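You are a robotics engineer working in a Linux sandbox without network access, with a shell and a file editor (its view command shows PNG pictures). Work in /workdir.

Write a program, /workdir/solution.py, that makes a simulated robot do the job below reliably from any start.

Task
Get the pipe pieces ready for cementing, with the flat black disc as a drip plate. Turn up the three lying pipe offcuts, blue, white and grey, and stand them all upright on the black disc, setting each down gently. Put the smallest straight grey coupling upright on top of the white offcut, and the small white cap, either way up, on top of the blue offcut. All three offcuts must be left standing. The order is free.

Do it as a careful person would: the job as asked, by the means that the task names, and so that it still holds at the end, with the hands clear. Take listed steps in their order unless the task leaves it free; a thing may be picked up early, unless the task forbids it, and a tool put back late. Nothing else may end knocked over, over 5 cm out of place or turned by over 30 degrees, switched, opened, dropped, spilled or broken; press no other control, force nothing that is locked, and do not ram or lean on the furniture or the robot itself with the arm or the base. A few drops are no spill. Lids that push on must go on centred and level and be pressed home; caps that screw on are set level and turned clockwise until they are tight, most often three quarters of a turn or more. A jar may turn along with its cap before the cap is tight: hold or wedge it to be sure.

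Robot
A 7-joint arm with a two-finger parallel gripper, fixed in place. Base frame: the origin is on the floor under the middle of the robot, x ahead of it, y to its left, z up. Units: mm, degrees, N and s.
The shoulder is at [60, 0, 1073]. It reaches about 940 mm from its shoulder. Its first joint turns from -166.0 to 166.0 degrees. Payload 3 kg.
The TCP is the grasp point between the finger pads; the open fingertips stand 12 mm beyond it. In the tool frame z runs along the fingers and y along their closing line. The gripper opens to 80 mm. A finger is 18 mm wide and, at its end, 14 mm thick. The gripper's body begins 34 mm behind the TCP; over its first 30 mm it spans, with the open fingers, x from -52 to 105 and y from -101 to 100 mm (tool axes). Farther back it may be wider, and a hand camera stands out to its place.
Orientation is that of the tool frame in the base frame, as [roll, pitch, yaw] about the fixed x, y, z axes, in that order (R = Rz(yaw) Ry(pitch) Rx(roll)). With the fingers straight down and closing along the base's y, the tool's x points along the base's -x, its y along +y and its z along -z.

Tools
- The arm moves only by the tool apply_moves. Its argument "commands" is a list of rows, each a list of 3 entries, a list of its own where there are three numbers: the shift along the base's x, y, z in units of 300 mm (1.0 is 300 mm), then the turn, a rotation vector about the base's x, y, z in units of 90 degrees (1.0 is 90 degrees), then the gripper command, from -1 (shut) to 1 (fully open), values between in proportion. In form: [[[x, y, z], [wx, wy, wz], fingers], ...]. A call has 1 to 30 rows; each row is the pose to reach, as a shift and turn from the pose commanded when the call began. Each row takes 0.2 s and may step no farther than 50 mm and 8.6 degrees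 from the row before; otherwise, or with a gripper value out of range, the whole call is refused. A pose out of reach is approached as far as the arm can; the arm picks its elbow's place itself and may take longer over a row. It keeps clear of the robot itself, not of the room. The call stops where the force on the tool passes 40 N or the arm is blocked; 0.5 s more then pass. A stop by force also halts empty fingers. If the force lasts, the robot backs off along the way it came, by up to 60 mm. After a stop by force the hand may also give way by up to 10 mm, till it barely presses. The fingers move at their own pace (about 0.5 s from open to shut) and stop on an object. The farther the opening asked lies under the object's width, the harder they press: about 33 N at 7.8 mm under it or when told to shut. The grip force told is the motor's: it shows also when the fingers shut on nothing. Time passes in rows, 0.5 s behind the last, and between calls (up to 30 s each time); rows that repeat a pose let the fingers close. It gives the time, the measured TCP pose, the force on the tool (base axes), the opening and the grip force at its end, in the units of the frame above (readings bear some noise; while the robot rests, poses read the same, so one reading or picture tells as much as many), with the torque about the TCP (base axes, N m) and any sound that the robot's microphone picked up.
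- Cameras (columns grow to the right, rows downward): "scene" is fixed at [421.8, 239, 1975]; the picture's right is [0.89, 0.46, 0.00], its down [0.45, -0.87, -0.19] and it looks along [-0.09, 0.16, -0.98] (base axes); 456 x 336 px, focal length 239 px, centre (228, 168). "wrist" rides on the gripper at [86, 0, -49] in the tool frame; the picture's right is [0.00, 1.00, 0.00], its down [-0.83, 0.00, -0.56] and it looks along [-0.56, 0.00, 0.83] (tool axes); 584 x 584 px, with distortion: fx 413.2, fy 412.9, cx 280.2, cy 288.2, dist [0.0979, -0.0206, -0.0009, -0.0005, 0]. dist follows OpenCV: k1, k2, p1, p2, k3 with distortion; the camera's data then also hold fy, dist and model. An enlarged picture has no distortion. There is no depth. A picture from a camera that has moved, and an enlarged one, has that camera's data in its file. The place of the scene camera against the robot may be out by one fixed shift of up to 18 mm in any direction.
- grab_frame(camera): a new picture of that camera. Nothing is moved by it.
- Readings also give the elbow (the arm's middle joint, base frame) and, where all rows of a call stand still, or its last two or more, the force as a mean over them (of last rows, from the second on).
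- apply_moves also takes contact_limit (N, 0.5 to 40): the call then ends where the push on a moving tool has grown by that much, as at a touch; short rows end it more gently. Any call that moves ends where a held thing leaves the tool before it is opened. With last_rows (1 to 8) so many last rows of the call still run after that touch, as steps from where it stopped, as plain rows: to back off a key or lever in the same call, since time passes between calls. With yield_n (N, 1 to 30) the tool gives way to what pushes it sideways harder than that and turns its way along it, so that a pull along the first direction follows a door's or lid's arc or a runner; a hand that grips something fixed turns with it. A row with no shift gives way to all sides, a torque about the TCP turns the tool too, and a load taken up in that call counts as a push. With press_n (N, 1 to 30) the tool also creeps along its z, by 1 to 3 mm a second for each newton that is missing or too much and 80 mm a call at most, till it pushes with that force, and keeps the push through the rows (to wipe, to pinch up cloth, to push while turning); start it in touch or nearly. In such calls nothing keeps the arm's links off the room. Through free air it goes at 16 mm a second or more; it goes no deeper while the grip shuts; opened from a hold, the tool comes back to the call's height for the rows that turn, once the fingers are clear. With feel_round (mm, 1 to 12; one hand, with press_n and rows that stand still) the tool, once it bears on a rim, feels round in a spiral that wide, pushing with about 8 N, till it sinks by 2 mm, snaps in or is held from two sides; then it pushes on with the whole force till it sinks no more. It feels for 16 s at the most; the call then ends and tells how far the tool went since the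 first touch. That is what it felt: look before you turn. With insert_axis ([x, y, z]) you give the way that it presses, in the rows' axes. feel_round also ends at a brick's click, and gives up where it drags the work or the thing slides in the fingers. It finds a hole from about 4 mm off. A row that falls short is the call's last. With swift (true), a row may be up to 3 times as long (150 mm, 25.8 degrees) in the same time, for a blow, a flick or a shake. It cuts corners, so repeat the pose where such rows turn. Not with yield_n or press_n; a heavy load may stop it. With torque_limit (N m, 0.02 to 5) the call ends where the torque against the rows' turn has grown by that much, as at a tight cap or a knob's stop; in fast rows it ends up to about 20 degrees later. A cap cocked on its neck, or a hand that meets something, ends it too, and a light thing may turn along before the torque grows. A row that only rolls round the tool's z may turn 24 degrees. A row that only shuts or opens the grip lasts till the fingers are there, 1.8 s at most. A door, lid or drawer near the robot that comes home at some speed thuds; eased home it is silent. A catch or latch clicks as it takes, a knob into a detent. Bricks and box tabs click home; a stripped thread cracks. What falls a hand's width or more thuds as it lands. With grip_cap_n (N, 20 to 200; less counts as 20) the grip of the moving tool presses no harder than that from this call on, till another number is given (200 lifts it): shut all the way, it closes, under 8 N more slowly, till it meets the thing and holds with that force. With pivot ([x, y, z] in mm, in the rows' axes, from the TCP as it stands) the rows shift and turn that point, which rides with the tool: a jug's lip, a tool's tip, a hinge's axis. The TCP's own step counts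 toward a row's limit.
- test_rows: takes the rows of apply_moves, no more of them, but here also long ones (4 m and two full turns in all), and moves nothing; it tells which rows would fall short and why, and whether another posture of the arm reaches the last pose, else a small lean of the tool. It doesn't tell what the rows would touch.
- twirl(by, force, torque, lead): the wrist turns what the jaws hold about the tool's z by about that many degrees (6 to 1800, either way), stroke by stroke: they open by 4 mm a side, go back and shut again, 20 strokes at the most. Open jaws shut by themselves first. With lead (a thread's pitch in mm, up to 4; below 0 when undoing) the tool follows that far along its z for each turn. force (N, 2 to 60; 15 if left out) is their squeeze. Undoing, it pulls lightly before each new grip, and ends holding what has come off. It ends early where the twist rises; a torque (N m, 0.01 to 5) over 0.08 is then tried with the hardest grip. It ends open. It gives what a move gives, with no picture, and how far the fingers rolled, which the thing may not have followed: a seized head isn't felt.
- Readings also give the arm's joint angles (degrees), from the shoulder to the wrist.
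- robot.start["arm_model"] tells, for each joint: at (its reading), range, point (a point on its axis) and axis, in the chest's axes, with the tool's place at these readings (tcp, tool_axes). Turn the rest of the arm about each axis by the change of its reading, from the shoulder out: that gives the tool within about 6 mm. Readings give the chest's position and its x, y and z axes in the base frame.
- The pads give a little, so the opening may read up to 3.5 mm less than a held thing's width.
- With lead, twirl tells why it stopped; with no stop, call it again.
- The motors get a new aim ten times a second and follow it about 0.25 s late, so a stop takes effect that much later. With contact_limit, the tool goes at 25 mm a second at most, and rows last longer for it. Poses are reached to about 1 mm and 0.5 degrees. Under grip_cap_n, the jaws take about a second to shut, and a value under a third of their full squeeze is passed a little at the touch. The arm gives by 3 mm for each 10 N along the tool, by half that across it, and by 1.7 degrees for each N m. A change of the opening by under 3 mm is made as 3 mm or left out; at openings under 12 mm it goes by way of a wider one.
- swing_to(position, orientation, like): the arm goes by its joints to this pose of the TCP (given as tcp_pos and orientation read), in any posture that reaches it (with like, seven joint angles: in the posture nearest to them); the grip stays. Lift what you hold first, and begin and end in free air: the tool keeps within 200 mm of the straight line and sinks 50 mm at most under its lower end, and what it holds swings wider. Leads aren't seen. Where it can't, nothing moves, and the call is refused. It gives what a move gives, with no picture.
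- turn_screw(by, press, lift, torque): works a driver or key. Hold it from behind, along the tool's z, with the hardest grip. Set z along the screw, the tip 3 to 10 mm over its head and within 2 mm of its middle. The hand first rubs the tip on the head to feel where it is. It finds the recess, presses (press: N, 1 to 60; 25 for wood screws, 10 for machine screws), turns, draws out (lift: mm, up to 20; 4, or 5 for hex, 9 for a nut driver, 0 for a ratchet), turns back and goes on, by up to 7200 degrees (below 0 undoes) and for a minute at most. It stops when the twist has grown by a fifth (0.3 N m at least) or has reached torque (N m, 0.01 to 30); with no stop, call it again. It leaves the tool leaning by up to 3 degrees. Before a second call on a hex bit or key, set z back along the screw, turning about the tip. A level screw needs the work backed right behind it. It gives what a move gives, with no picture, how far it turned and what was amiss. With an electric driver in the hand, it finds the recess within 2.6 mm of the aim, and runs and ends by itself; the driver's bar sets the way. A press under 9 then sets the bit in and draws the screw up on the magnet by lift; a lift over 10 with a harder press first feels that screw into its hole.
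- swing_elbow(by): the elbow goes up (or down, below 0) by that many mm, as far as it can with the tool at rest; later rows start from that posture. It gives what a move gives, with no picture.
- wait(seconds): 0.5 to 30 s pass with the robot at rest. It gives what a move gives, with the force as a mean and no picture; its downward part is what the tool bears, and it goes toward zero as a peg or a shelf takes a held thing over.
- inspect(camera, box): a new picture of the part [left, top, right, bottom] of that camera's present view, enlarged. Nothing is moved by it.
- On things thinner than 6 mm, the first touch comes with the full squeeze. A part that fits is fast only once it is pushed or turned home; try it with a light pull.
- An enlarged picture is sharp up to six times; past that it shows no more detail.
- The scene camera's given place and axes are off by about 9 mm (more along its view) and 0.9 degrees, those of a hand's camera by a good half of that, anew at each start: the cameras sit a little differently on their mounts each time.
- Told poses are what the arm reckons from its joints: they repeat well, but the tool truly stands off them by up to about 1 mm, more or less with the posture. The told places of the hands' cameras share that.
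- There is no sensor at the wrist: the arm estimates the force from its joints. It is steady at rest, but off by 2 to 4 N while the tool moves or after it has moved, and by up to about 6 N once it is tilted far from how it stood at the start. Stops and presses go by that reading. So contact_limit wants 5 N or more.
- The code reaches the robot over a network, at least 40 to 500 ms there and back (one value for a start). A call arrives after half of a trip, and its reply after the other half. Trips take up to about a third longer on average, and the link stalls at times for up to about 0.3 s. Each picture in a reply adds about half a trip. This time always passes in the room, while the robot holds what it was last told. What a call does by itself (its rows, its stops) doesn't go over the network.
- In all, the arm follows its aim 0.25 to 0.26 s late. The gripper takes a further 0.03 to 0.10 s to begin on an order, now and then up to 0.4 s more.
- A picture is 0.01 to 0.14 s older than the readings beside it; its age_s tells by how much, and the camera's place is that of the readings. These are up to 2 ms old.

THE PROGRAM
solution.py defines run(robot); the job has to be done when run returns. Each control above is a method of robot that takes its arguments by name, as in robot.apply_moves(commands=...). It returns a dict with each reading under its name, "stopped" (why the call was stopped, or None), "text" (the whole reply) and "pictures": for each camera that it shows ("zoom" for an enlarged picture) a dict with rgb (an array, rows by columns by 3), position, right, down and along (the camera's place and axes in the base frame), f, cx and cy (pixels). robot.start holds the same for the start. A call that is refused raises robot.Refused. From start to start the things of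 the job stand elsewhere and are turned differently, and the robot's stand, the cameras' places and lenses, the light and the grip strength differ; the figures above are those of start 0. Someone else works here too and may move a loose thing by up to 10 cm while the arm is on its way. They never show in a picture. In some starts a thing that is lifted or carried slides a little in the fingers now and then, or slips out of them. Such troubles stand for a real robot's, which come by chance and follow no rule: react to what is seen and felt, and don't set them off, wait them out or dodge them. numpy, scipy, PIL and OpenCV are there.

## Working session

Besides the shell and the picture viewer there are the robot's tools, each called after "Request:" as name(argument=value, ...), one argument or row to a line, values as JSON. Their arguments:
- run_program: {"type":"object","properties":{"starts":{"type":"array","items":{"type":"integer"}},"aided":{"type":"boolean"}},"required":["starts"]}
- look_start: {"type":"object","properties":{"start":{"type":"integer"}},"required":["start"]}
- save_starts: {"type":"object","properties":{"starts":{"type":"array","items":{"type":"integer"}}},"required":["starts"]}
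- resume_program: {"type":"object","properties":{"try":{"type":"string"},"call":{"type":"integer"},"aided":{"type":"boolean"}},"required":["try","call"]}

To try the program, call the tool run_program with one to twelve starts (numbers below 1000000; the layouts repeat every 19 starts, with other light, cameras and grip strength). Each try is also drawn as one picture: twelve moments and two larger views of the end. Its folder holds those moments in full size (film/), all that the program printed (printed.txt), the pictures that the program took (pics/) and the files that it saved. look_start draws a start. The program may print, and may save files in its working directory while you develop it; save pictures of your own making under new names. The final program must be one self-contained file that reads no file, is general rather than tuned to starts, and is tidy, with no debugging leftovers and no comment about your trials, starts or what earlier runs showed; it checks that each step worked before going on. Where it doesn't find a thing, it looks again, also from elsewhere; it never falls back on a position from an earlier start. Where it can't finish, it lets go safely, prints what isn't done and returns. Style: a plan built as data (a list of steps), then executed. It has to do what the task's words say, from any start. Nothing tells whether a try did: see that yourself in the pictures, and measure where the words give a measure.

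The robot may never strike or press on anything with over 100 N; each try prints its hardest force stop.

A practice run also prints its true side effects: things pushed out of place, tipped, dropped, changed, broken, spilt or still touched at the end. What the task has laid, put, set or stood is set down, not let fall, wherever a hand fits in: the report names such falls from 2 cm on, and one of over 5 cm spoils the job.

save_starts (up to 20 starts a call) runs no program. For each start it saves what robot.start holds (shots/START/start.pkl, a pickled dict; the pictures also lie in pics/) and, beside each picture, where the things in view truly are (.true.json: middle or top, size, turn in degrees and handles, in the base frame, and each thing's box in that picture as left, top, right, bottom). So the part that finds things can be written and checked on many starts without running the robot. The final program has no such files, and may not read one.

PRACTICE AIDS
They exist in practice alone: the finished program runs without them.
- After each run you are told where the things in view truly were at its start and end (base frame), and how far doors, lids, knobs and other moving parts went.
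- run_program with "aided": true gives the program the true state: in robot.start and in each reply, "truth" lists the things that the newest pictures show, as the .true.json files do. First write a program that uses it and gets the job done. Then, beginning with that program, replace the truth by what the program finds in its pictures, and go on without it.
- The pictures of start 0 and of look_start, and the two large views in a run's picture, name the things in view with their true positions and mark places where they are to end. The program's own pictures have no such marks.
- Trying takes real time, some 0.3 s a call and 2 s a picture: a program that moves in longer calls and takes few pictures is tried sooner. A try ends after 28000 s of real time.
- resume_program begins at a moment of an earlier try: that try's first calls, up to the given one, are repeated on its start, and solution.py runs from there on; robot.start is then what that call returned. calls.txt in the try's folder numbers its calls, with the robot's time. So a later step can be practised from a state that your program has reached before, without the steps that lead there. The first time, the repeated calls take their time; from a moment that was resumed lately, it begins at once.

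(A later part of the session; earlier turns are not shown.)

View /workdir/pics/sheet.png

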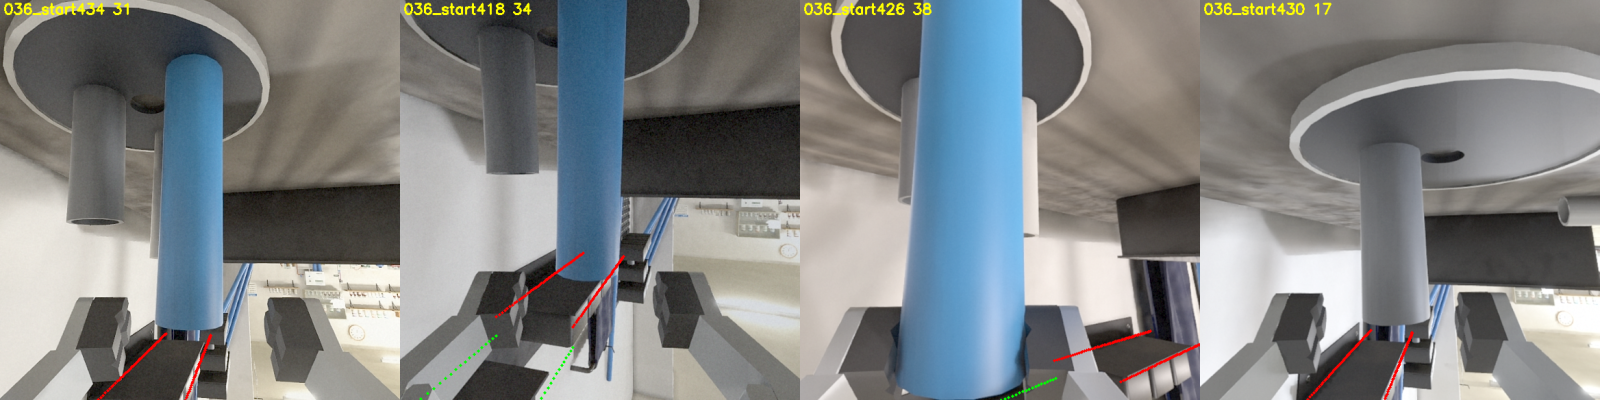

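```bash
cd /workdir; wc -l dev/p[1-7]_*.py; cat dev/p1_base.py dev/p2_plan.py
```

```text
  330 dev/p1_base.py
  353 dev/p2_plan.py
   99 dev/p3_picture.py
  293 dev/p4_vision.py
  123 dev/p5_hand.py
  211 dev/p6_scout.py
  390 dev/p7_job.py
 1799 total
"""Stand three pipe offcuts on the black disc, then put a coupling and a cap on two of them.

Units are mm and degrees in the robot's base frame. A hand pose is (x, y, z, azimuth, tilt, roll).
At tilt 0 the fingers point down; a positive tilt swings them toward the azimuth, which brings the
hand camera underneath. The roll is the slope of the fingers' closing line, and mostly 0.
"""
import itertools
from collections import Counter
from contextlib import contextmanager, suppress
from dataclasses import dataclass, replace
from functools import cached_property, partial

import cv2
import numpy as np
from scipy.ndimage import maximum_filter
from scipy.optimize import least_squares
from scipy.signal import fftconvolve
from scipy.spatial.transform import Rotation


# --------------------------------------------------------------------------- the things and the plan

@dataclass(frozen=True)
class Kind:
    """A sort of tube: outer and inner radius, length, colour, and whether print marks its upper end."""
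    name: str
    radius: float
    bore: float
    length: float
    colour: str
    marked: bool = False

    @property
    def short(self):
        return self.length < 3 * self.radius


GREY = Kind("grey offcut", 16.0, 13.5, 80.0, "grey")
WHITE = Kind("white offcut", 16.0, 13.5, 100.0, "white")
BLUE = Kind("blue offcut", 16.0, 13.5, 130.0, "blue")
CAP = Kind("white cap", 17.0, 13.0, 16.0, "white")
COUPLING = Kind("smallest coupling", 14.0, 10.0, 39.0, "grey", marked=True)
MIDDLE_COUPLING = Kind("middle coupling", 16.5, 12.5, 46.0, "grey")
LARGE_COUPLING = Kind("large coupling", 20.0, 16.0, 56.0, "grey")
DISC = Kind("black disc", 80.0, 75.5, 7.0, "white")      # known by its bright rim
KINDS = (DISC, BLUE, WHITE, GREY, CAP, LARGE_COUPLING, MIDDLE_COUPLING, COUPLING)
ELBOW_ARMS = (Kind("large elbow", 20.0, 16.0, 68.0, "grey"), Kind("middle elbow", 16.5, 12.5, 56.0, "grey"),
              Kind("small elbow", 14.0, 10.0, 48.0, "grey"))
PRINT_HEIGHT = 10.0                                      # of the coupling's size mark, over its middle
TOP_DOWN = (CAP, COUPLING, BLUE, WHITE, GREY, DISC)      # the job's things, the uppermost first


@dataclass(frozen=True)
class Step:
    """Stand `thing` upright on `base`; `spot` is (away from the robot, leftward) from its middle."""
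    thing: Kind
    base: Kind
    spot: tuple = (0.0, 0.0)


# Far before near and short before tall, so that the hand never reaches across what stands.
PLAN = [
    Step(GREY, DISC, (30.0, 0.0)),
    Step(WHITE, DISC, (-24.0, 40.0)),
    Step(BLUE, DISC, (-24.0, -40.0)),
    Step(COUPLING, WHITE),
    Step(CAP, BLUE),
]

BENCH_HEIGHT, BENCH_DEPTH = 860.0, 550.0
SHELF_FRONT, SHELF_UNDERSIDE = 420.0, 305.0              # from the bench's front edge and top
TRAY_INSIDE, TRAY_OUTSIDE = np.array([146.0, 196.0]), np.array([158.0, 208.0])
TRAY_FLOOR, TRAY_RIM = 4.0, 110.0
CAMERA_PLACE = np.array([86.0, 0.0, -49.0])              # in the tool frame
CAMERA_LOOK = np.array([-0.563, 0.0, 0.826])
FULL_OPENING = 80.0
FLAT = 0.95                                              # a lying tube's middle over its radius
UP, STILL = np.array([0.0, 0.0, 1.0]), np.zeros(3)


class Trouble(Exception):
    """A part of a step did not work; the step can be tried anew."""
    weight = 1


class Missing(Trouble):
    """A thing does not show anywhere on the bench."""
    weight = 4


class Knock(Trouble):
    """Something was met or has fallen, so things near the hand may have been disturbed."""


class Unreachable(Trouble):
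    """No clear way was found, and nothing has been moved."""


# --------------------------------------------------------------------------- geometry

def unit(v):
    return v / np.maximum(np.linalg.norm(v, axis=-1, keepdims=True), 1e-9)


def heading(angle):
    a = np.radians(angle)
    return np.stack([np.cos(a), np.sin(a), np.zeros_like(a)], -1)


def bearing(v):
    return np.degrees(np.arctan2(v[..., 1], v[..., 0]))


def nearest_turn(angle, to, period=360.0):
    return angle + period * np.round((to - angle) / period)


def apart(a, b):
    """Level distance between two points."""
    return float(np.hypot(a[0] - b[0], a[1] - b[1]))


def posed(place, azimuth, tilt, roll=0.0):
    return np.stack(np.broadcast_arrays(*np.transpose(place), azimuth, tilt, roll), -1)


def tool_axes(poses):
    """Rotation matrices of hand poses."""
    ahead, tilt, roll = heading(poses[..., 3]), np.radians(poses[..., 4:5]), np.radians(poses[..., 5:6])
    up = np.cos(roll) * UP - np.sin(roll) * np.cross(UP, ahead)
    x = -np.cos(tilt) * ahead - np.sin(tilt) * up
    z = np.sin(tilt) * ahead - np.cos(tilt) * up
    return np.stack([x, np.cross(z, x), z], -1)


def shifted(pose, by):
    return pose + np.r_[by, STILL]


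def outside_corner(a, b):
    """Signed distance from a corner, given the signed distances from its two faces."""
    return np.hypot(np.maximum(a, 0), np.maximum(b, 0)) + np.minimum(np.maximum(a, b), 0)


@dataclass(frozen=True)
class Tube:
    """A thing's middle and axis, in the base frame or, while it is held, in the tool frame.

    `way` is 1 if the axis points to the end that belongs on top, -1 if it points away from it, and
    0 if that is not known or makes no odds.
    """
    kind: Kind
    centre: np.ndarray
    axis: np.ndarray
    way: int = 0

    @property
    def upright(self):
        return abs(self.axis[2]) > 0.9

    @property
    def unread(self):
        """Whether it has a right way up that is not known."""
        return self.kind.marked and self.way == 0

    @property
    def top(self):
        return self.centre + self.axis * self.kind.length / 2

    @property
    def foot(self):
        return self.centre - self.axis * self.kind.length / 2

    def in_tool(self, origin, axes):
        return replace(self, centre=(self.centre - origin) @ axes, axis=self.axis @ axes)

    def in_base(self, origin, axes):
        return replace(self, centre=origin + axes @ self.centre, axis=axes @ self.axis)

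    def normals(self, step):
        """Directions across the axis, `step` degrees apart."""
        side = unit(np.cross(self.axis, np.eye(3)[np.abs(self.axis).argmin()]))
        return heading(np.arange(0.0, 360, step))[:, :2] @ [side, np.cross(side, self.axis)]

    def skin(self, margin=0.0):
        """Points all over the outer wall."""
        spine = np.linspace(self.foot, self.top, int(self.kind.length / 15) + 2)
        return (spine[:, None] + (self.kind.radius + margin) * self.normals(30)).reshape(-1, 3)

    def overlaps(self, other):
        return DISC not in (self.kind, other.kind) and self.distance(other.skin(-6.0)).min() < 0

    def distance(self, points):
        offset = points - self.centre
        along = offset @ self.axis
        across = np.sqrt(np.maximum((offset ** 2).sum(-1) - along ** 2, 0))
        return outside_corner(across - self.kind.radius, np.abs(along) - self.kind.length / 2)


def standing(kind, foot):
    return Tube(kind, foot + UP * kind.length / 2, UP)


@dataclass(frozen=True)
class Bench:
    """`yaw` points from the front edge to the wall; the edge is `front` from the robot's origin."""
    yaw: float
    front: float
    top: float = BENCH_HEIGHT
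    doubt: float = 0.0

    def point(self, depth, along, height=0.0):
        depth, along = np.broadcast_arrays(depth, along)
        return ((self.front + depth)[..., None] * heading(self.yaw)
                + along[..., None] * heading(self.yaw + 90) + (self.top + height) * UP)

    def depth(self, points):
        return points @ heading(self.yaw) - self.front

    def along(self, points):
        return points @ heading(self.yaw + 90)

    def distance(self, points):
        """Distance from the wall and the shelf over the bench."""
        depth, height = self.depth(points) + self.doubt, points[..., 2] - self.top
        return np.minimum(BENCH_DEPTH - depth, outside_corner(SHELF_FRONT - depth, SHELF_UNDERSIDE - height))


@dataclass(frozen=True)
class Tray:
    """`centre` lies on the bench top; `yaw` runs along the short sides."""
    centre: np.ndarray
    yaw: float
    doubt: float = 0.0

    def beyond(self, points, half):
        offset = points - self.centre
        return outside_corner(np.abs(offset @ heading(self.yaw)) - half[0],
                              np.abs(offset @ heading(self.yaw + 90)) - half[1])

    def holds(self, points):
        return self.beyond(points, TRAY_INSIDE) < 0

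    def walls_between(self, a, b):
        """Points on each wall that has these two places on different sides."""
        for side in range(4):
            out, along = heading(self.yaw + 90 * side), heading(self.yaw + 90 * side + 90)
            inner, outer, half = TRAY_INSIDE[side % 2], TRAY_OUTSIDE[side % 2], TRAY_OUTSIDE[1 - side % 2]
            if ((a - self.centre) @ out > inner) != ((b - self.centre) @ out > inner):
                grid = itertools.product((inner, outer), np.linspace(-half, half, 15), np.linspace(0, TRAY_RIM, 4))
                yield self.centre + np.array(list(grid)) @ [out, along, UP]

    def distance(self, points):
        height, inside = points[..., 2] - self.centre[2], self.beyond(points, TRAY_INSIDE)
        walls = outside_corner(np.maximum(-inside, self.beyond(points, TRAY_OUTSIDE)), height - TRAY_RIM)
        return np.minimum(walls, outside_corner(inside, height - TRAY_FLOOR)) - self.doubt


class Room:
    """What has been seen so far."""

    def __init__(self, bench):
        self.bench = bench
        self.tray = None
        self.tubes = {}
        self.doubtful = set()           # things that may not be where `tubes` has them
        self.elbows = []                # as two tubes each
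        self.span = (0.0, 0.0)          # the stretch along the bench on which things were seen
        self.warmth = 0.0               # the bench top's colour in this light

    def ground(self, points):
        """Height of the surface that a thing at these places would rest on."""
        z = np.full(points.shape[:-1], self.bench.top)
        if self.tray is not None:
            z = z + TRAY_FLOOR * self.tray.holds(points)
        if DISC in self.tubes:
            off = np.linalg.norm((points - self.tubes[DISC].centre)[..., :2], axis=-1)
            z = z + DISC.length * (off < DISC.radius)
        return z

    def on_bench(self, point):
        """Whether a place is over the bench, which ends just to the left of the tray."""
        return (0 < self.bench.depth(point) < BENCH_DEPTH - 8
                and self.bench.along(point - self.tray.centre) < TRAY_OUTSIDE[1] + 25)

    def distances(self, points):
        """The points' distances from the bench top, then from each other solid thing."""
        solids = [solid for solid in (self.bench, self.tray, *self.tubes.values(), *self.elbows) if solid is not None]
        return np.array([points[..., 2] - self.bench.top] + [solid.distance(points) for solid in solids])

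    def crowding(self, centre):
        """The share of the space round this place that is taken up or walled off; more under the shelf."""
        around = centre + np.arange(25, 130, 15)[:, None, None] * (heading(np.arange(0.0, 360, 6)) + 0.3 * UP)
        barred = (self.tray.holds(around) != self.tray.holds(centre)) | (self.distances(around).min(0) < 5)
        return barred.mean() + max(self.bench.depth(centre) - SHELF_FRONT + 150, 0) / 1000

    def stands_on(self, kind, base):
        if kind not in self.tubes or base not in self.tubes:
            return False
        upper, lower = self.tubes[kind], self.tubes[base]
        leeway = base.bore - kind.radius if base == DISC else 6.0
        return (upper.upright and lower.upright and abs(upper.foot[2] - lower.top[2]) < 4
                and apart(upper.foot, lower.top) < leeway)

    def landed(self, tube):
        """Where a thing that has left the fingers most likely is."""
        ground = np.r_[tube.centre[:2], self.ground(tube.centre)]
        tops = [other.top for kind, other in self.tubes.items()
                if kind != DISC and other.upright and apart(other.top, tube.foot) < 10]
        for foot in tops + [ground]:
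            if tube.upright and abs(tube.foot[2] - foot[2]) < 30:
                return replace(standing(tube.kind, foot), way=tube.way)
        return Tube(tube.kind, ground + FLAT * tube.kind.radius * UP, heading(bearing(tube.axis)))

    @contextmanager
    def without(self, *kinds):
        """The room as it will be once these things are lifted."""
        kept = self.tubes
        self.tubes = {kind: tube for kind, tube in kept.items() if kind not in kinds}
        try:
            yield
        finally:
            self.tubes = kept

    def note(self, tube):
        """Take a sighting as certain; it also bears out the offcut that the thing stands on."""
        self.tubes[tube.kind] = tube
        self.doubtful -= {tube.kind} | {base for base in self.tubes if base != DISC and self.stands_on(tube.kind, base)}


# --------------------------------------------------------------------------- the robot's own shape

def loft(layers, spacing=12.0):
    """Points on the skin of a body whose cross-sections are given as (z, x0, x1, y0, y1)."""
    def steps(a, b, size):
        return np.linspace(a, b, int(np.ceil(size / spacing)) + 1)

    layers = np.array(layers, float)
    cuts = [layers[0]]
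    for a, b in zip(layers, layers[1:]):
        cuts += list(steps(a, b, abs(b[0] - a[0]))[1:])
    return np.array([(x, y, z) for i, (z, x0, x1, y0, y1) in enumerate(cuts)
                     for x in steps(x0, x1, x1 - x0) for y in steps(y0, y1, y1 - y0)
                     if i == 0 or x in (x0, x1) or y in (y0, y1)])


def balls(points, radius):
    return np.c_[points, np.full(len(points), radius)]


FINGER = balls(loft([(12, -9, 9, 0, 14), (-8, -9, 9, 0, 15), (-24, -11, 11, 12, 26),
                     (-34, -11, 11, 12, 26)], 9.0), 1.5)
PALM = np.vstack([
    balls(loft([(-34, -18, 18, -94, 94), (-46, -21, 21, -101, 100), (-94, -31, 31, -104, 102),
                (-118, -30, 30, -104, 102)]), 4.0),
    balls(loft([(-46, -52, -31, -17, 17), (-86, -52, -31, -17, 17)]), 4.0),
    balls(loft([(-47, 94, 96, -21, 21), (-62, 75, 107, -21, 21), (-68, 78, 111, -21, 21),
                (-83, 90, 92, -21, 21)]), 8.0),
    balls(np.linspace((30, 0, -92), (80, 0, -68), 6), 9.0),
    balls(np.linspace((0, 0, -140), (0, 0, -255), 5), 58.0),
    balls(np.array([(0, -65, -135)]), 42.0),
])


LEVER = 300.0                                            # mm that count as much as a radian
LEAST_BEND = 8.0                                         # of the wrist, which may flip as it goes through straight


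def hand_shape(opening, held=None):
    """The hand, with what it holds, as balls (x, y, z, radius with a margin) in the tool frame."""
    finger = FINGER + (0, opening / 2, 0, 0)
< truncated lines 381-394 >
...odel["axis"]) @ chest
        self.tcp = np.array(model["tcp"]) @ chest + start["chest position"]
        self.tool = (np.array(model["tool_axes"]) @ chest).T
        self.shoulder = self.points[1]

    def forward(self, joints):
        turn, shift = np.tile(np.eye(3), (len(joints), 1, 1)), np.zeros((len(joints), 3))
        points, axes = [], []
        for point, axis, angle in zip(self.points, self.axes, (joints - self.at).T):
            points.append(turn @ point + shift)
            axes.append(turn @ axis)
            turn = turn @ Rotation.from_rotvec(np.outer(angle, axis), degrees=True).as_matrix()
            shift = points[-1] - turn @ point
        return turn @ self.tcp + shift, turn @ self.tool, np.stack(points, 1), np.stack(axes, 1)

    def step(self, joints, poses, rest=0.0):
        """The least change of the joints toward the poses, and the error before it; `rest` lifts the elbow."""
        tcp, tool, points, axes = self.forward(joints)
        twist = Rotation.from_matrix(tool_axes(poses) @ tool.transpose(0, 2, 1)).as_rotvec()
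        error = np.c_[(poses[:, :3] - tcp) / LEVER, twist][..., None]
        jac = np.concatenate([np.cross(axes, tcp[:, None] - points) / LEVER, axes], 2)
        pull = -rest * np.radians(joints * (0, 0, 1, 0, 0.3, 0, 0))[..., None]
        gram = jac.transpose(0, 2, 1) @ jac + 2e-3 * np.eye(6)
        change = np.degrees(pull + jac @ np.linalg.solve(gram, error - jac.transpose(0, 2, 1) @ pull))
        return np.clip(change[..., 0], -25, 25), np.linalg.norm(error[..., 0], axis=1)

    def solve(self, poses):
        """Per pose: whether it is reached with the elbow on top, and the joint angles."""
        facing = bearing(poses[:, :3] - 200 * tool_axes(poses)[:, :, 2] - self.shoulder)
        joints = np.tile([0.0, 15, 0, 115, 0, 50, 0], (len(poses), 1))
        joints[:, 0], joints[:, 6] = facing, facing - poses[:, 3]
        joints[:, 5] -= poses[:, 4] * np.cos(np.radians(joints[:, 6]))
        low, high = self.range[:, 0] + (5, 5, 5, 21, 10, 0, 8), self.range[:, 1] - (5, 5, 5, 14, 10, 4, 8)
        low[5] = LEAST_BEND
        for rest in np.r_[np.full(14, 0.5), np.zeros(6)]:
            change, error = self.step(joints, poses, rest)
            joints = np.clip(joints + change, low, high)
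        return error < 0.006, joints

    def track(self, joints, poses):
        """The joint angles that the real arm goes through, as it follows these poses with the least turning."""
        trail = [joints[None]]
        for pose in np.repeat(poses[:, None], 2, axis=0):
            trail.append(trail[-1] + self.step(trail[-1], pose)[0])
        return np.vstack(trail)

    def links(self, joints):
        """Points along the wrist and the forearm."""
        _, _, points, axes = self.forward(joints)
        wrist, across, forearm = points[:, 5], axes[:, 5], axes[:, 4]
        return np.stack([wrist, wrist + 70 * across, wrist - 70 * across, wrist - 110 * forearm,
                         wrist - 220 * forearm, points[:, 3]], 1)


# --------------------------------------------------------------------------- planning of moves

LINK_RADIUS = 68.0
TRAVEL_MARGIN, HEADROOM = 14.0, 42.0                     # from things, and over the bench top


def stretch(a, b, mm, degrees):
    """How many steps of the given size lie between two poses."""
    return max(np.linalg.norm((b - a)[:3]) / mm, np.linalg.norm((b - a)[3:]) / degrees)


def sampled(path, mm=12.0, degrees=5.0):
    legs = [np.linspace(a, b, int(stretch(a, b, mm, degrees)) + 2)[1:] for a, b in zip(path, path[1:])]
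    return np.vstack([path[0]] + legs)


def ranked(cost):
    """Indices of the finite costs, the lowest first."""
    return np.argsort(cost)[:np.isfinite(cost).sum()]


class Planner:
    """Finds poses and paths that keep the hand, its load and the arm off the room."""

    def __init__(self, arm, room):
        self.arm, self.room = arm, room
        self.random = np.random.default_rng(0)

    def gaps(self, poses, shape):
        """The hand's distance from each solid thing (rows) at each pose (columns)."""
        points = poses[:, None, :3] + shape[:, :3] @ tool_axes(poses).transpose(0, 2, 1)
        return (self.room.distances(points) - shape[:, 3]).min(2)

    def gap(self, poses, shape):
        return self.gaps(poses, shape).min(0)

    def strain(self, poses):
        """How awkward each pose is for the arm; infinite where it is out of reach or in the way."""
        reached, joints = self.arm.solve(poses)
        clear = self.room.distances(self.arm.links(joints)).min((0, 2)) > LINK_RADIUS
        to_limit = np.minimum(joints - self.arm.range[:, 0], self.arm.range[:, 1] - joints)
        cost = (np.maximum(0, 1 - to_limit / 35) ** 2).sum(1) + (joints[:, 2] / 45) ** 2 + (joints[:, 4] / 90) ** 2
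        return np.where(reached & clear, cost + np.maximum(0, 1 - joints[:, 5] / 30) ** 2, np.inf)

    def rate(self, outer, inner, shape):
        """Cost of going straight between each outer and inner pose; infinite where that fails."""
        cost = self.strain(inner) if len(inner) else np.zeros(0)
        for part in np.linspace(0, 1, 6):
            alive = np.flatnonzero(np.isfinite(cost))
            if not len(alive):
                break
            poses = inner[alive] + part * (outer - inner)[alive]
            gaps = self.gaps(poses, shape)
            cost[alive] += np.where(gaps.min(0) > 0, (np.clip(1 - gaps / 15, 0, 1) ** 2).sum(0), np.inf)
            if part == 1:
                cost[alive] = (cost[alive] + self.strain(poses)) / 2
        return cost

    def azimuths(self, point, step=15.0):
        """The hand's azimuths that the last joint may allow at this place."""
        return bearing(point - self.arm.shoulder) + np.arange(-135.0, 225.0, step)

    def passable(self, path, shape):
        """Whether a path keeps its distance; next to its ends it may be as close as they are."""
        poses = sampled(path)
        ends = self.gaps(poses[[0, -1]], shape)
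        margins = np.r_[HEADROOM, np.full(len(ends) - 1, TRAVEL_MARGIN)][:, None]
        moved = np.r_[0, np.cumsum(np.linalg.norm(np.diff(poses, axis=0) * (1, 1, 1, 2, 2, 2), axis=1))]
        allowed = [np.minimum(end[:, None], margins) - 1.0 + margins * np.maximum(way - 60, 0) / 70
                   for end, way in zip(ends.T, (moved, moved[-1] - moved))]
        need = np.minimum(margins, np.minimum(*allowed))
        for part in (slice(2, None, 4), slice(None)):
            if np.any(self.gaps(poses[part], shape) < need[:, part]):
                return False
        return bool(np.isfinite(self.strain(poses[2:-1:2])).all()) if len(poses) > 3 else True

    def suits_arm(self, joints, path):
        """Whether the arm, setting out with these joint angles, keeps its wrist bent and off the room."""
        trail = self.arm.track(joints, sampled(path, 25.0, 6.0))
        beyond = np.maximum(self.arm.range[:, 0] - trail, trail - self.arm.range[:, 1])
        return (beyond.max() < 1 and trail[:, 5].min() > min(LEAST_BEND / 2, joints[5] - 2)
                and self.room.distances(self.arm.links(trail)).min() > LINK_RADIUS - 12)

    def routes(self, start, joints, goals, shape):
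        """Clear paths to one goal after another, the low and direct ones first and the awkward ones last."""
        awkward = []
        for goal in goals[self.gap(goals, shape) > 0][:8]:
            for path in itertools.islice(filter(partial(self.passable, shape=shape), self.route_ideas(start, goal)), 6):
                if self.suits_arm(joints, path):
                    yield path
                else:
                    awkward.append(path)
        yield from awkward

    def route_ideas(self, start, goal):
        back = -heading(self.room.bench.yaw)
        yield [start, goal]
        for height, retreat in sorted(itertools.product((15, 35, 60, 90, 130, 180), (0, 70, 150)),
                                      key=lambda pair: pair[0] + 0.8 * pair[1]):
            ends = []
            for pose in (start, goal):
                drawn = shifted(pose, back * np.clip(self.room.bench.depth(pose[:3]) - 150, 0, retreat))
                ends.append([pose, drawn, shifted(drawn, height * UP)])
            yield ends[0] + ends[1][::-1]
            level = max(start[2], goal[2]) + height - 15
            ends[0][2], ends[1][2] = (np.r_[end[2][:2], level, end[2][3:]] for end in ends)
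            yield ends[0] + ends[1][::-1]
        for _ in range(300):
            ends = []
            for pose in (start, goal):
                away = self.random.uniform(0, 120) * unit(self.random.normal(size=3) + 1.5 * UP + back)
                ends.append(shifted(pose, away * (1, 1, away[2] > 0)))
            middle = (ends[0] + ends[1]) / 2 + self.random.normal(size=6) * (70, 70, 0, 25, 15, 0)
            middle[2] += self.random.uniform(0, 200)
            yield [start, ends[0], middle, ends[1], goal]

    def viewpoints(self, target, distance, slant, azimuth, shape, sides=(0.0,)):
        """Poses from which the hand camera sees the target about as asked, the best first.

        `sides` tells how far to the left or right of the picture's middle the target may show.
        """
        choices = np.array(list(itertools.product(self.azimuths(target), (-62, -48, -34, -22, -10, 2, 14),
                                                  (0.8, 1.0, 1.25), sides)))
        poses = posed(STILL, choices[:, 0], choices[:, 1])
        axes = tool_axes(poses)
        look = unit(axes @ CAMERA_LOOK + choices[:, 3:] * axes[..., 1])
        poses[:, :3] = target - distance * choices[:, 2:3] * look - axes @ CAMERA_PLACE
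        cost = (((np.degrees(np.arccos(-look[:, 2])) - slant) / 22) ** 2 + np.abs(poses[:, 3] - azimuth) / 60
                + 4 * np.abs(choices[:, 2] - 1))
        gaps = self.gaps(poses, shape)
        clear = (gaps[0] > HEADROOM) & (gaps.min(0) > 22)
        if not clear.any():
            return poses[clear]
        sight_lines = target - look[clear, None] * np.arange(35.0, 0.8 * distance, 6)[:, None]
        hidden = self.room.distances(sight_lines).min((0, 2)) < 8
        return poses[clear][ranked(cost[clear] + 3 * hidden + self.strain(poses[clear]))]


# --------------------------------------------------------------------------- planning of grips

HOVER = 65.0


@dataclass(frozen=True)
class Grip:
    """`lean` is the hand's tilt once the thing is upright, `depth` the pads' distance from its top.

    A grip `askew` takes a lying thing at any angle, which only serves to get it out of a tight place.
    """
    lean: float
    depth: float
    opening: float
    askew: bool = False


def fingertips(tilt):
    """How far the fingers reach below the TCP at this tilt, with a little to spare."""
    return 2.5 - (FINGER[:, :3] @ tool_axes(posed(STILL, 0, tilt))[2]).min()


def grips(kind, leans):
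    """The grips with these leans, first with room to spare and then in ever tighter forms."""
    for spare, part in ((14.0, 1.0), (9.0, 0.7), (8.0, 0.1)):
        for lean in leans:
            depth = min(part * min(20.0, kind.length / 3.5), kind.length - fingertips(lean))
            yield Grip(lean, depth, 2 * kind.radius + spare)


def release_opening(kind):
    return 2 * kind.radius + 13.0


def pick_poses(tube, grip, azimuths):
    """Hand poses that take the tube in this grip."""
    if tube.upright:
        tilt, ups = grip.lean, np.tile(UP, (len(azimuths), 1))
    else:
        side = 1.0 if grip.lean > 0 else -1.0
        tilt = grip.lean - 90 * side
        if not grip.askew:
            turns = bearing(tube.axis) + np.arange(-540.0, 541.0, 180.0)
            azimuths = turns[(turns >= azimuths[0]) & (turns <= azimuths[-1])]
            if abs(grip.lean) <= 60:                        # to be stood up, so the right way up
                azimuths = azimuths[side * tube.way * (heading(azimuths) @ tube.axis) >= 0]
        ups = side * heading(azimuths)
    places = tube.centre + ups * (tube.kind.length / 2 - grip.depth)
    ground = tube.centre[2] - (tube.kind.length / 2 if tube.upright else tube.kind.radius * FLAT)
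    places[:, 2] = np.maximum(places[:, 2], ground + fingertips(tilt))
    if tube.upright and tube.way < 0:                       # to be laid down, so short of its axis
        places -= 4.5 * np.sign(tilt) * heading(azimuths)
    return posed(places, azimuths, tilt)


def rake_poses(tube, pull, middle_azimuth, opening, on_top):
    """Hand poses with the fingertips behind the thing, or on top of it, to draw it toward `pull`.

    Of open fingers only the trailing one is used. That, a tilt or a roll keeps the palm off a wall.
    """
    turn, tilt, roll, depth = np.array(list(itertools.product(
        (90.0, -90.0) if opening else np.arange(0.0, 360, 45), np.arange(-40.0, 41, 10),
        (0.0, 8.0, 14.0, 19.0) if opening else (0.0, -20.0, 20.0, -38.0, 38.0),
        (0.0,) if on_top else (18.0, 10.0, 5.0)))).T
    side = np.where(turn < 0, -1, 1)
    poses = posed(STILL, nearest_turn(pull + turn, middle_azimuth), tilt, side * roll)
    axes, way, skin = tool_axes(poses), heading(pull), tube.skin() - tube.centre
    finger = FINGER[:, :3] + (0, opening / 2, 0)
    points = finger if opening else np.vstack([finger, finger * (1, -1, 1)])
    points = points * np.c_[side ** 2, side, side ** 2][:, None] @ axes.transpose(0, 2, 1)
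    lowest = points[..., 2].min(1)
    low = points[..., 2] < (lowest + 1.5 * depth + 3)[:, None]
    tips = (points * low[..., None]).sum(1) / low.sum(1)[:, None]
    if not on_top:
        tips += np.outer(np.where(low, points @ way, -np.inf).max(1) - tips @ way + (skin @ -way).max() + 3, way)
    tips[:, 2] = lowest + depth - skin[:, 2].max()
    poses[:, :3] = tube.centre - tips
    return poses[on_top | (axes[..., 2] @ way > -0.45)]     # a finger that leans over the thing would pin it


def as_held(tube, grip, origin, axes):
    """The tube in the tool frame, its axis pointing to the end that is to be on top."""
    held = tube.in_tool(origin, axes)
    if grip.askew:
        return held
    up = tool_axes(posed(STILL, 0, grip.lean))[2]
    flip = 1 if held.axis @ up > 0 else -1
    return Tube(tube.kind, held.centre * (1, 0, 1), flip * unit(held.axis * (1, 0, 1)), flip * tube.way)


def place_poses(held, centres, azimuths, upright=True):
    """Hand poses that bring the held thing's middle to these places, standing or lying."""
    tilt = np.degrees(np.arctan2(-held.axis[0], -held.axis[2]))
    if not upright:
        tilt -= 90 * np.sign(tilt)
    poses = posed(centres, azimuths, tilt)
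    poses[:, :3] -= tool_axes(poses) @ held.centre
    return poses


def standoff(poses):
    """Where the hand waits before setting down, and goes afterwards: drawn back if it leans."""
    back = -45 * np.sign(poses[..., 4:5]) * heading(poses[..., 3]) + 16 * UP
    away = np.where(np.abs(poses[..., 4:5]) > 25, back, 50 * UP)
    return np.concatenate([poses[..., :3] + away, poses[..., 3:]], -1)
```

```bash
cd /workdir; cat dev/p7_job.py
```

```text
# --------------------------------------------------------------------------- doing the job

MOST_MISHAPS = 12                                        # for any one thing
ELBOW_ROOM = 140.0                                       # things this close may bar the way to another

# Leans for taking a thing, in groups; the most wished first.
TO_TURN_UP = (42, 46, 38, 52, 58), (-60,)
ONTO_DISC = (35, 45, 20), (-35,)
OUT_OF_TRAY = (-15, 8, 0), (-30, -38), (16, 25, 35)
ONTO_OFFCUT = (-38, -30, -45), (-15, 8, 0), (16, 25, 35)
TO_LAY_DOWN = ((46, -58, 39),)
TO_SHIFT_STANDING = ((8, 0, 16, -15, -25, 25, -35, 35, -45),)
TO_SHIFT_LYING = ((90, 75, 62, -75, 50, -62),)


class Job(Scout):
    """Works through a plan, always from what the room is seen to be like."""

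    def __init__(self, robot, plan):
        super().__init__(robot)
        self.plan = plan
        self.mishaps = Counter()
        self.failed_poses = []
        self.blank_readings = 0

    # ---- choosing how to take a thing and where to put it

    def places_on_base(self, step):
        """Where the thing's middle may go, and a cost for each place; the cheapest first."""
        base, rise = self.room.tubes[step.base], UP * step.thing.length / 2
        if step.base != DISC:
            return (base.top + rise)[None], np.zeros(1)
        ahead = bearing(base.centre - self.planner.arm.shoulder)
        wished = {other.thing: base.top + other.spot[0] * heading(ahead) + other.spot[1] * heading(ahead + 90)
                  for other in self.plan if other.base == DISC and not self.is_done(other)}
        feet = np.vstack([wished.pop(step.thing)] + [base.top + out * heading(ahead + np.arange(0.0, 360, 600 / out))
                                                     for out in (15, 30, 48)])
        free = self.free_around(feet + 12 * UP, step.thing, DISC)
        cost = np.linalg.norm(feet - feet[0], axis=1) / 12 + np.maximum(48 - free, 0) / 2
        for spot in wished.values():
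            cost += np.maximum(64 - np.linalg.norm(feet - spot, axis=1), 0) / 4
        best = ranked(np.where(free > 30, cost, np.inf))
        return feet[best] + rise, cost[best]

    def places_on_bench(self, tube, upright):
        """Free places on the bench near the thing, to put it down and take it anew."""
        room = self.room
        feet = room.bench.point(np.arange(110.0, 300, 45)[:, None], np.arange(*room.span, 40)).reshape(-1, 3)
        free = self.free_around(feet + 3 * UP, tube.kind) - (0 if upright else tube.kind.length / 2)
        reach = np.linalg.norm((feet - self.planner.arm.shoulder)[:, :2], axis=1)
        cost = (np.linalg.norm((feet - tube.centre)[:, :2], axis=1) / 200 + np.abs(reach - 600) / 200
                + np.maximum(120 - free, 0) / 15)
        best = ranked(np.where(free > 45, cost, np.inf))[:12]
        return feet[best] + UP * (tube.kind.length / 2 if upright else tube.kind.radius * FLAT), cost[best]

    def free_around(self, points, *ignored):
        """Distance from the points to the tray and to the other things."""
        free = [tube.distance(points) for kind, tube in self.room.tubes.items() if kind not in ignored]
        return np.min(free + [self.room.tray.beyond(points, TRAY_OUTSIDE)], axis=0)

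    def failures(self, poses):
        """How often a pose like each of these has been tried in vain."""
        return np.array([sum(stretch(pose, failed, 15, 15) < 1 for failed in self.failed_poses) for pose in poses])

    def ways_to_place(self, held, places, upright, slack=0.0):
        """(middle, azimuth) pairs for setting the held thing down, the best first."""
        places, shape = list(zip(*places)), hand_shape(release_opening(held.kind)) - (0, 0, 0, slack)
        for first in range(0, len(places), 8):
            centres, azimuths, costs = map(np.array, zip(*[
                (centre, azimuth, cost) for centre, cost in places[first:first + 8]
                for azimuth in self.planner.azimuths(centre)]))
            poses = place_poses(held, centres, azimuths, upright)
            costs = costs + self.planner.rate(standoff(poses), poses, shape) + self.failures(poses)
            if np.isfinite(costs).any():
                return [(centres[i], azimuths[i]) for i in ranked(costs)]
        return []

    def ways_to_pick(self, tube, grip):
        """Poses for taking the thing in this grip, the best first; those that failed twice are left out."""
        poses = pick_poses(tube, grip, self.planner.azimuths(tube.centre, 7.5))
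        cost = self.planner.rate(shifted(poses, HOVER * UP), poses, hand_shape(grip.opening))
        failures = self.failures(poses)
        cost += np.where(failures < 2, failures, np.inf) + np.abs(poses[:, 3] - self.hand.pose[3]) / 1000
        return poses[ranked(cost)]

    def choose_grip(self, kind, step=None):
        """A grip and poses that take the thing to its base or, failing that, aside; None if there are none."""
        room, tube = self.room, self.room.tubes[kind]
        options = []                                        # leans, places and whether it ends upright
        if tube.upright and tube.way < 0:
            options.append((TO_LAY_DOWN, self.places_on_bench(tube, False), False))
        elif tube.unread:                                   # all its sides show once it stands free
            options.append((TO_SHIFT_STANDING if tube.upright else TO_TURN_UP, self.places_on_bench(tube, True), True))
        elif step is not None and self.is_ready(step.base):
            leans = (TO_TURN_UP if not tube.upright else ONTO_DISC if step.base == DISC
                     else OUT_OF_TRAY if room.tray.holds(tube.centre) else ONTO_OFFCUT)
            options.append((leans, self.places_on_base(step), True))
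        options.append((TO_SHIFT_STANDING if tube.upright else TO_SHIFT_LYING,
                        self.places_on_bench(tube, tube.upright), tube.upright))
        for leans, places, upright in options:
            for grip in (grip for group in leans for grip in grips(kind, group)):
                poses = self.ways_to_pick(tube, grip)
                with room.without(kind):
                    if len(poses) and self.ways_to_place(as_held(tube, grip, poses[0, :3], tool_axes(poses[0])),
                                                         places, upright):
                        return grip, poses
        return None

    def choose_askew_grip(self, tube):
        """A grip and poses that get a short, lying thing out of where no square grip fits; None if there are none."""
        if not tube.upright and tube.kind.short:
            for opening, lean in itertools.product((42.0, 50.0, 58.0), TO_SHIFT_LYING[0]):
                grip = Grip(lean, tube.kind.length / 2, opening, askew=True)
                poses = self.ways_to_pick(tube, grip)
                if len(poses):
                    return grip, poses
        return None

    def strokes(self, tube):
        """Free strokes along the ground that give the thing more room, the best first."""
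        room, skin = self.room, tube.skin()
        first, step = (room.tray.yaw, 9) if tube.upright else (bearing(tube.axis), 30 if tube.kind.short else 90)
        strokes = np.vstack([length * heading(first + np.arange(0.0, 360, step)) for length in (26.0, 42.0, 60.0)])
        brink, cost = min(10.0, room.bench.depth(skin).min() - 5), np.full(len(strokes), np.inf)
        with room.without(DISC):
            for i, stroke in enumerate(strokes):
                swept = skin[skin[:, 2] > tube.centre[2]] + np.linspace(STILL, stroke, 8)[1:, None]
                gain = room.crowding(tube.centre) - room.crowding(tube.centre + stroke)
                if gain > 0.01 and room.distances(swept).min() > 1.5 and room.bench.depth(skin + stroke).min() > brink:
                    cost[i] = np.linalg.norm(stroke) / 1500 - gain
        return strokes[ranked(cost)]

    def choose_rake(self, tube):
        """Poses to begin in, a stroke, whether the fingers go on top for want of room behind, and their opening."""
        planner = self.planner
        with self.room.without(tube.kind):
            for on_top, stroke, opening in itertools.product((False, True), self.strokes(tube), (FULL_OPENING, 0.0)):
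                shape = hand_shape(opening)
                poses = rake_poses(tube, bearing(stroke), planner.azimuths(tube.centre).mean(), opening, on_top)
                for way in (STILL, stroke):
                    poses = poses[planner.gap(shifted(poses, way), shape[::9]) > 0]
                cost = sum(planner.rate(shifted(poses, way), poses, shape) for way in (HOVER * UP, stroke))
                if np.isfinite(cost).any():
                    cost += np.abs(poses[:, 4:]).sum(1) / 60 + self.failures(poses)
                    return poses[ranked(cost)], stroke + 3 * unit(stroke), on_top, opening
        raise Trouble(f"found no way to take the {tube.kind.name}")

    # ---- picking and placing

    def take(self, kind, step=None, spared=()):
        """Pick the thing up. If there is no way to it, put aside what bars it, or get it into the open."""
        room = self.room
        for _ in range(5):
            laden = any(room.stands_on(other, kind) for other in TOP_DOWN)
            choice = None if laden else self.choose_grip(kind, step)
            if choice is not None:
                return self.pick(kind, *choice)
            gaps = {other: apart(tube.centre, room.tubes[kind].centre) for other, tube in room.tubes.items()
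                    if other in TOP_DOWN and other not in (kind, DISC, *spared)}
            near = [other for other in sorted(gaps, key=gaps.get) if gaps[other] < ELBOW_ROOM]
            with room.without(*near):
                barred = near and self.choose_grip(kind)
            if barred:
                spared += (near[0],)
                self.find(near[0])
                self.take(near[0], None, spared + (kind,))
                if self.hand.held is not None:
                    self.put_aside()
            elif choice := self.choose_askew_grip(room.tubes[kind]):
                self.pick(kind, *choice)
                return self.let_go()
            else:
                self.rake(kind)
            self.find(kind)
        raise Trouble(f"the {kind.name} is still out of the fingers' reach")

    def rake(self, kind):
        """Draw the thing with a fingertip to where there is more room round it."""
        hand, room = self.hand, self.room
        poses, stroke, on_top, opening = self.choose_rake(room.tubes[kind])
        self.failed_poses.append(poses[0])
        hand.set_fingers(opening)
        pose = shifted(self.approach(kind, shifted(poses, HOVER * UP)), -HOVER * UP)
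        if hand.feel_toward(shifted(pose, 5 * on_top * UP), 6, 2.5):
            raise Knock(f"the hand met something over the {kind.name}")
        if on_top:
            hand.feel_toward(shifted(pose, -6 * UP), 5, 0.6)
            pose = shifted(hand.pose, -1.0 * UP)
        if hand.feel_toward(shifted(pose, stroke), 9, 2.5):
            raise Knock(f"the {kind.name} met something as it was drawn")
        room.tubes[kind] = replace(room.tubes[kind], centre=room.tubes[kind].centre + stroke)
        self.failed_poses.pop()
        back = shifted(hand.pose, 4 * UP if on_top else -2 * unit(stroke))
        hand.follow([hand.pose, back, shifted(back, HOVER * UP)], 0.5)

    def pick(self, kind, grip, poses):
        hand, room = self.hand, self.room
        self.failed_poses.append(poses[0])
        hand.set_fingers(grip.opening)
        hover = self.approach(kind, shifted(poses, HOVER * UP))
        tube = room.tubes[kind]
        poses = pick_poses(tube, grip, hover[3] + np.array([-20.0, 0.0, 20.0]))
        pose = poses[np.abs(poses[:, 3] - hover[3]).argmin()]
        hand.settle_at(shifted(pose, 0.7 * HOVER * UP))
        if not hand.feel_toward(pose, 10, 5.0):
            hand.settle_at(pose)
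        elif hand.pose[2] < pose[2] + 8:                    # the fingertips are on the ground already
            hand.settle_at(shifted(hand.pose, 2 * UP))
        else:
            raise Knock(f"the fingers met something over the {kind.name}")
        held = as_held(tube, grip, hand.origin, hand.axes)
        hand.set_fingers(0.0)
        if not -4.2 < hand.width - 2 * kind.radius < (kind.length if grip.askew else 4.2):
            hand.set_fingers(grip.opening)
            raise Knock(f"the fingers did not close on the {kind.name}")
        hand.held = held
        del room.tubes[kind]
        self.failed_poses.pop()
        hand.follow([hand.pose, shifted(pose, 25 * UP)], 0.6)

    def measure_load(self):
        """See how the held thing sits now; the pads keep it centred along their closing line."""
        fit = fit_load(self.hand.picture(), self.hand.held)
        if fit.support > 0.4:
            leeway = np.array([np.inf, 2.0, np.inf])
            self.hand.held = replace(fit.tube, centre=np.clip(fit.tube.centre, -leeway, leeway))

    def set_down(self, places, upright, base=None):
        """Carry the held thing to one of the places, lower it till it touches, and let go."""
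        hand, room, kind = self.hand, self.room, self.hand.held.kind
        self.measure_load()
        ways = self.ways_to_place(hand.held, places, upright) or self.ways_to_place(hand.held, places, upright, 2.5)
        if not ways:
            raise Unreachable(f"found no place for the {kind.name}")
        goals = standoff(place_poses(hand.held, *map(np.array, zip(*ways)), upright))
        if base is None:
            goal, shift = self.travel(goals), STILL
        else:
            before = room.tubes[base]
            goal = self.approach(base, goals)
            shift = room.tubes[base].centre - before.centre
        centre, azimuth = ways[np.abs(goals - goal).sum(1).argmin()]
        centre = centre + shift
        self.failed_poses.append(place_poses(hand.held, [centre], [azimuth], upright)[0])
        for _ in range(2):
            self.measure_load()
            (pose,) = place_poses(hand.held, [centre], [azimuth], upright)
            if self.planner.gap(pose[None], hand_shape(release_opening(kind)))[0] < -3.5:
                raise Trouble(f"the {kind.name} has slid too far in the fingers")
            above = shifted(pose, 13 * UP)
            if above[2] > hand.pose[2] + 3:                 # it has slid down, so rise before going across
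                hand.settle_at(shifted(hand.pose, (above - hand.pose)[2] * UP))
            hand.settle_at(above)
        if not hand.feel_toward(shifted(pose, -10 * UP), 5, 0.8):
            hand.follow([hand.pose, shifted(pose, 25 * UP)], 0.5)
            raise Knock(f"the {kind.name} met nothing to stand on")
        placed = Tube(kind, centre, UP if upright else heading(bearing(hand.load[0].axis)), hand.held.way)
        room.tubes[kind], hand.held = placed, None
        self.failed_poses.pop()
        room.doubtful.add(kind)
        hand.set_fingers(release_opening(kind))
        hand.follow([hand.pose, standoff(hand.pose)], 0.5)
        if self.sight(hand.picture(), placed, 5, strict=True):
            room.note(placed)

    def put_aside(self):
        """Set the held thing on the bench: standing if it is held about upright or is to be read, else lying."""
        (tube,) = self.hand.load
        steep = tube.unread or (abs(tube.axis[2]) > (0.3 if tube.kind.short else 0.7) and tube.way >= 0)
        for upright in (steep, not steep):
            with suppress(Unreachable):
                return self.set_down(self.places_on_bench(tube, upright), upright)
        self.let_go()
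        raise Knock(f"the {tube.kind.name} had to be put down askew")

    def let_go(self):
        """Lower the held thing, however it sits in the fingers, till it touches the bench, and leave it."""
        hand, room, kind = self.hand, self.room, self.hand.held.kind
        centres, costs = self.places_on_bench(hand.load[0], False)
        turns = np.array([0.0, -50.0, 50.0])
        azimuths = np.tile(hand.pose[3] + turns, len(centres))
        poses = posed(np.repeat(centres, len(turns), axis=0) + 90 * UP, azimuths, *hand.pose[4:])
        poses[:, :3] -= tool_axes(poses) @ hand.held.centre
        with suppress(Unreachable):
            self.travel(poses[ranked((costs[:, None] + np.abs(turns) / 50).ravel() + self.planner.strain(poses))])
        while hand.pose[2] > room.bench.top and not hand.feel_toward(shifted(hand.pose, -40 * UP), 6, 2.0):
            pass
        room.tubes[kind], hand.held = room.landed(hand.load[0]), None
        room.doubtful.add(kind)
        hand.set_fingers(hand.width + 13)
        hand.follow([hand.pose, standoff(hand.pose)], 0.5)

    # ---- working through the plan

    def is_done(self, step):
        return (self.room.stands_on(step.thing, step.base) and self.is_ready(step.base)
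                and (not step.thing.marked or self.room.tubes[step.thing].way > 0))

    def is_ready(self, base):
        return all(self.is_done(step) for step in self.plan if step.thing == base)

    def next_step(self):
        """The first step that is open, can be tried and has not been given up."""
        return next((step for step in self.plan if not self.is_done(step) and self.is_ready(step.base)
                     and self.mishaps[step.thing] < MOST_MISHAPS), None)

    def do(self, step):
        hand, room = self.hand, self.room
        if step.base not in room.tubes:
            self.find(step.base)
        if hand.held is None:
            self.find(step.thing)
            if room.tubes[step.thing].unread:
                self.read_way_up(step.thing)
                self.blank_readings += room.tubes[step.thing].unread
            if room.tubes[step.thing].unread and self.blank_readings > 3:
                print(f"The print on the {step.thing.name} does not show, so its way up is a guess.")
                room.tubes[step.thing] = replace(room.tubes[step.thing], way=1)
            if self.is_done(step):
                return
            self.take(step.thing, step)
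        if hand.held is None:                               # it was only got into the open
            return
        if self.is_ready(step.base) and hand.held.way >= 0 and not hand.held.unread:
            with suppress(Unreachable):
                return self.set_down(self.places_on_base(step), True, step.base)
        self.mishaps[step.thing] += 1
        self.put_aside()

    def recover(self, trouble):
        """After a mishap: back away, and doubt whatever may have been knocked."""
        hand, room = self.hand, self.room
        if hand.dropped is not None:
            room.tubes[hand.dropped.kind] = room.landed(hand.dropped)
            room.doubtful.add(hand.dropped.kind)
            hand.dropped = None
        if isinstance(trouble, Knock):
            room.doubtful |= {kind for kind, tube in room.tubes.items()
                              if kind in TOP_DOWN and apart(tube.centre, hand.origin) < 150}
        if self.planner.gap(hand.pose[None], hand.shape)[0] < 20:
            ways_out = [[hand.pose, away] for away in (shifted(hand.pose, 50 * UP), standoff(hand.pose))]
            with suppress(Trouble):
                hand.follow(max(ways_out, key=lambda path: self.planner.gap(sampled(path)[1:], hand.shape).min()), 0.5)

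    def attempt(self, subject, action, *arguments):
        """Run one piece of work; a mishap is told, counted against its subject and recovered from."""
        try:
            action(*arguments)
            return True
        except Trouble as trouble:
            print(f"Trying again: {trouble}.")
            self.mishaps[subject] += trouble.weight
            self.recover(trouble)
            return False

    def work(self):
        hand, room = self.hand, self.room
        if not any(self.attempt(None, self.survey) for _ in range(4)):
            return
        reviewed = False
        for _ in range(MOST_MISHAPS * 12):
            step = self.next_step()
            in_doubt = [kind for kind in TOP_DOWN if kind in room.doubtful and self.mishaps[kind] < MOST_MISHAPS
                        and (step is None or kind != step.thing)]
            if in_doubt:
                self.attempt(in_doubt[0], self.find, in_doubt[0])
            elif hand.held is not None and (step is None or step.thing != hand.held.kind or self.flipped):
                self.attempt(hand.held.kind, self.put_aside)
            elif step is not None:
                self.attempt(step.thing, self.do, step)
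                reviewed = False
            elif not reviewed:
                room.doubtful |= set(TOP_DOWN)
                reviewed = True
            else:
                return


def run(robot):
    job = Job(robot, PLAN)
    try:
        job.work()
    except Exception as error:                              # whatever it was, leave the room safe
        print(f"Stopped early: {error!r}.")
    if job.hand.held is not None:
        with suppress(Trouble):
            job.let_go()
    for step in PLAN:
        if not job.is_done(step) or step.thing in job.room.doubtful:
            print(f"Not done: the {step.thing.name} is not seen standing on the {step.base.name}.")
```

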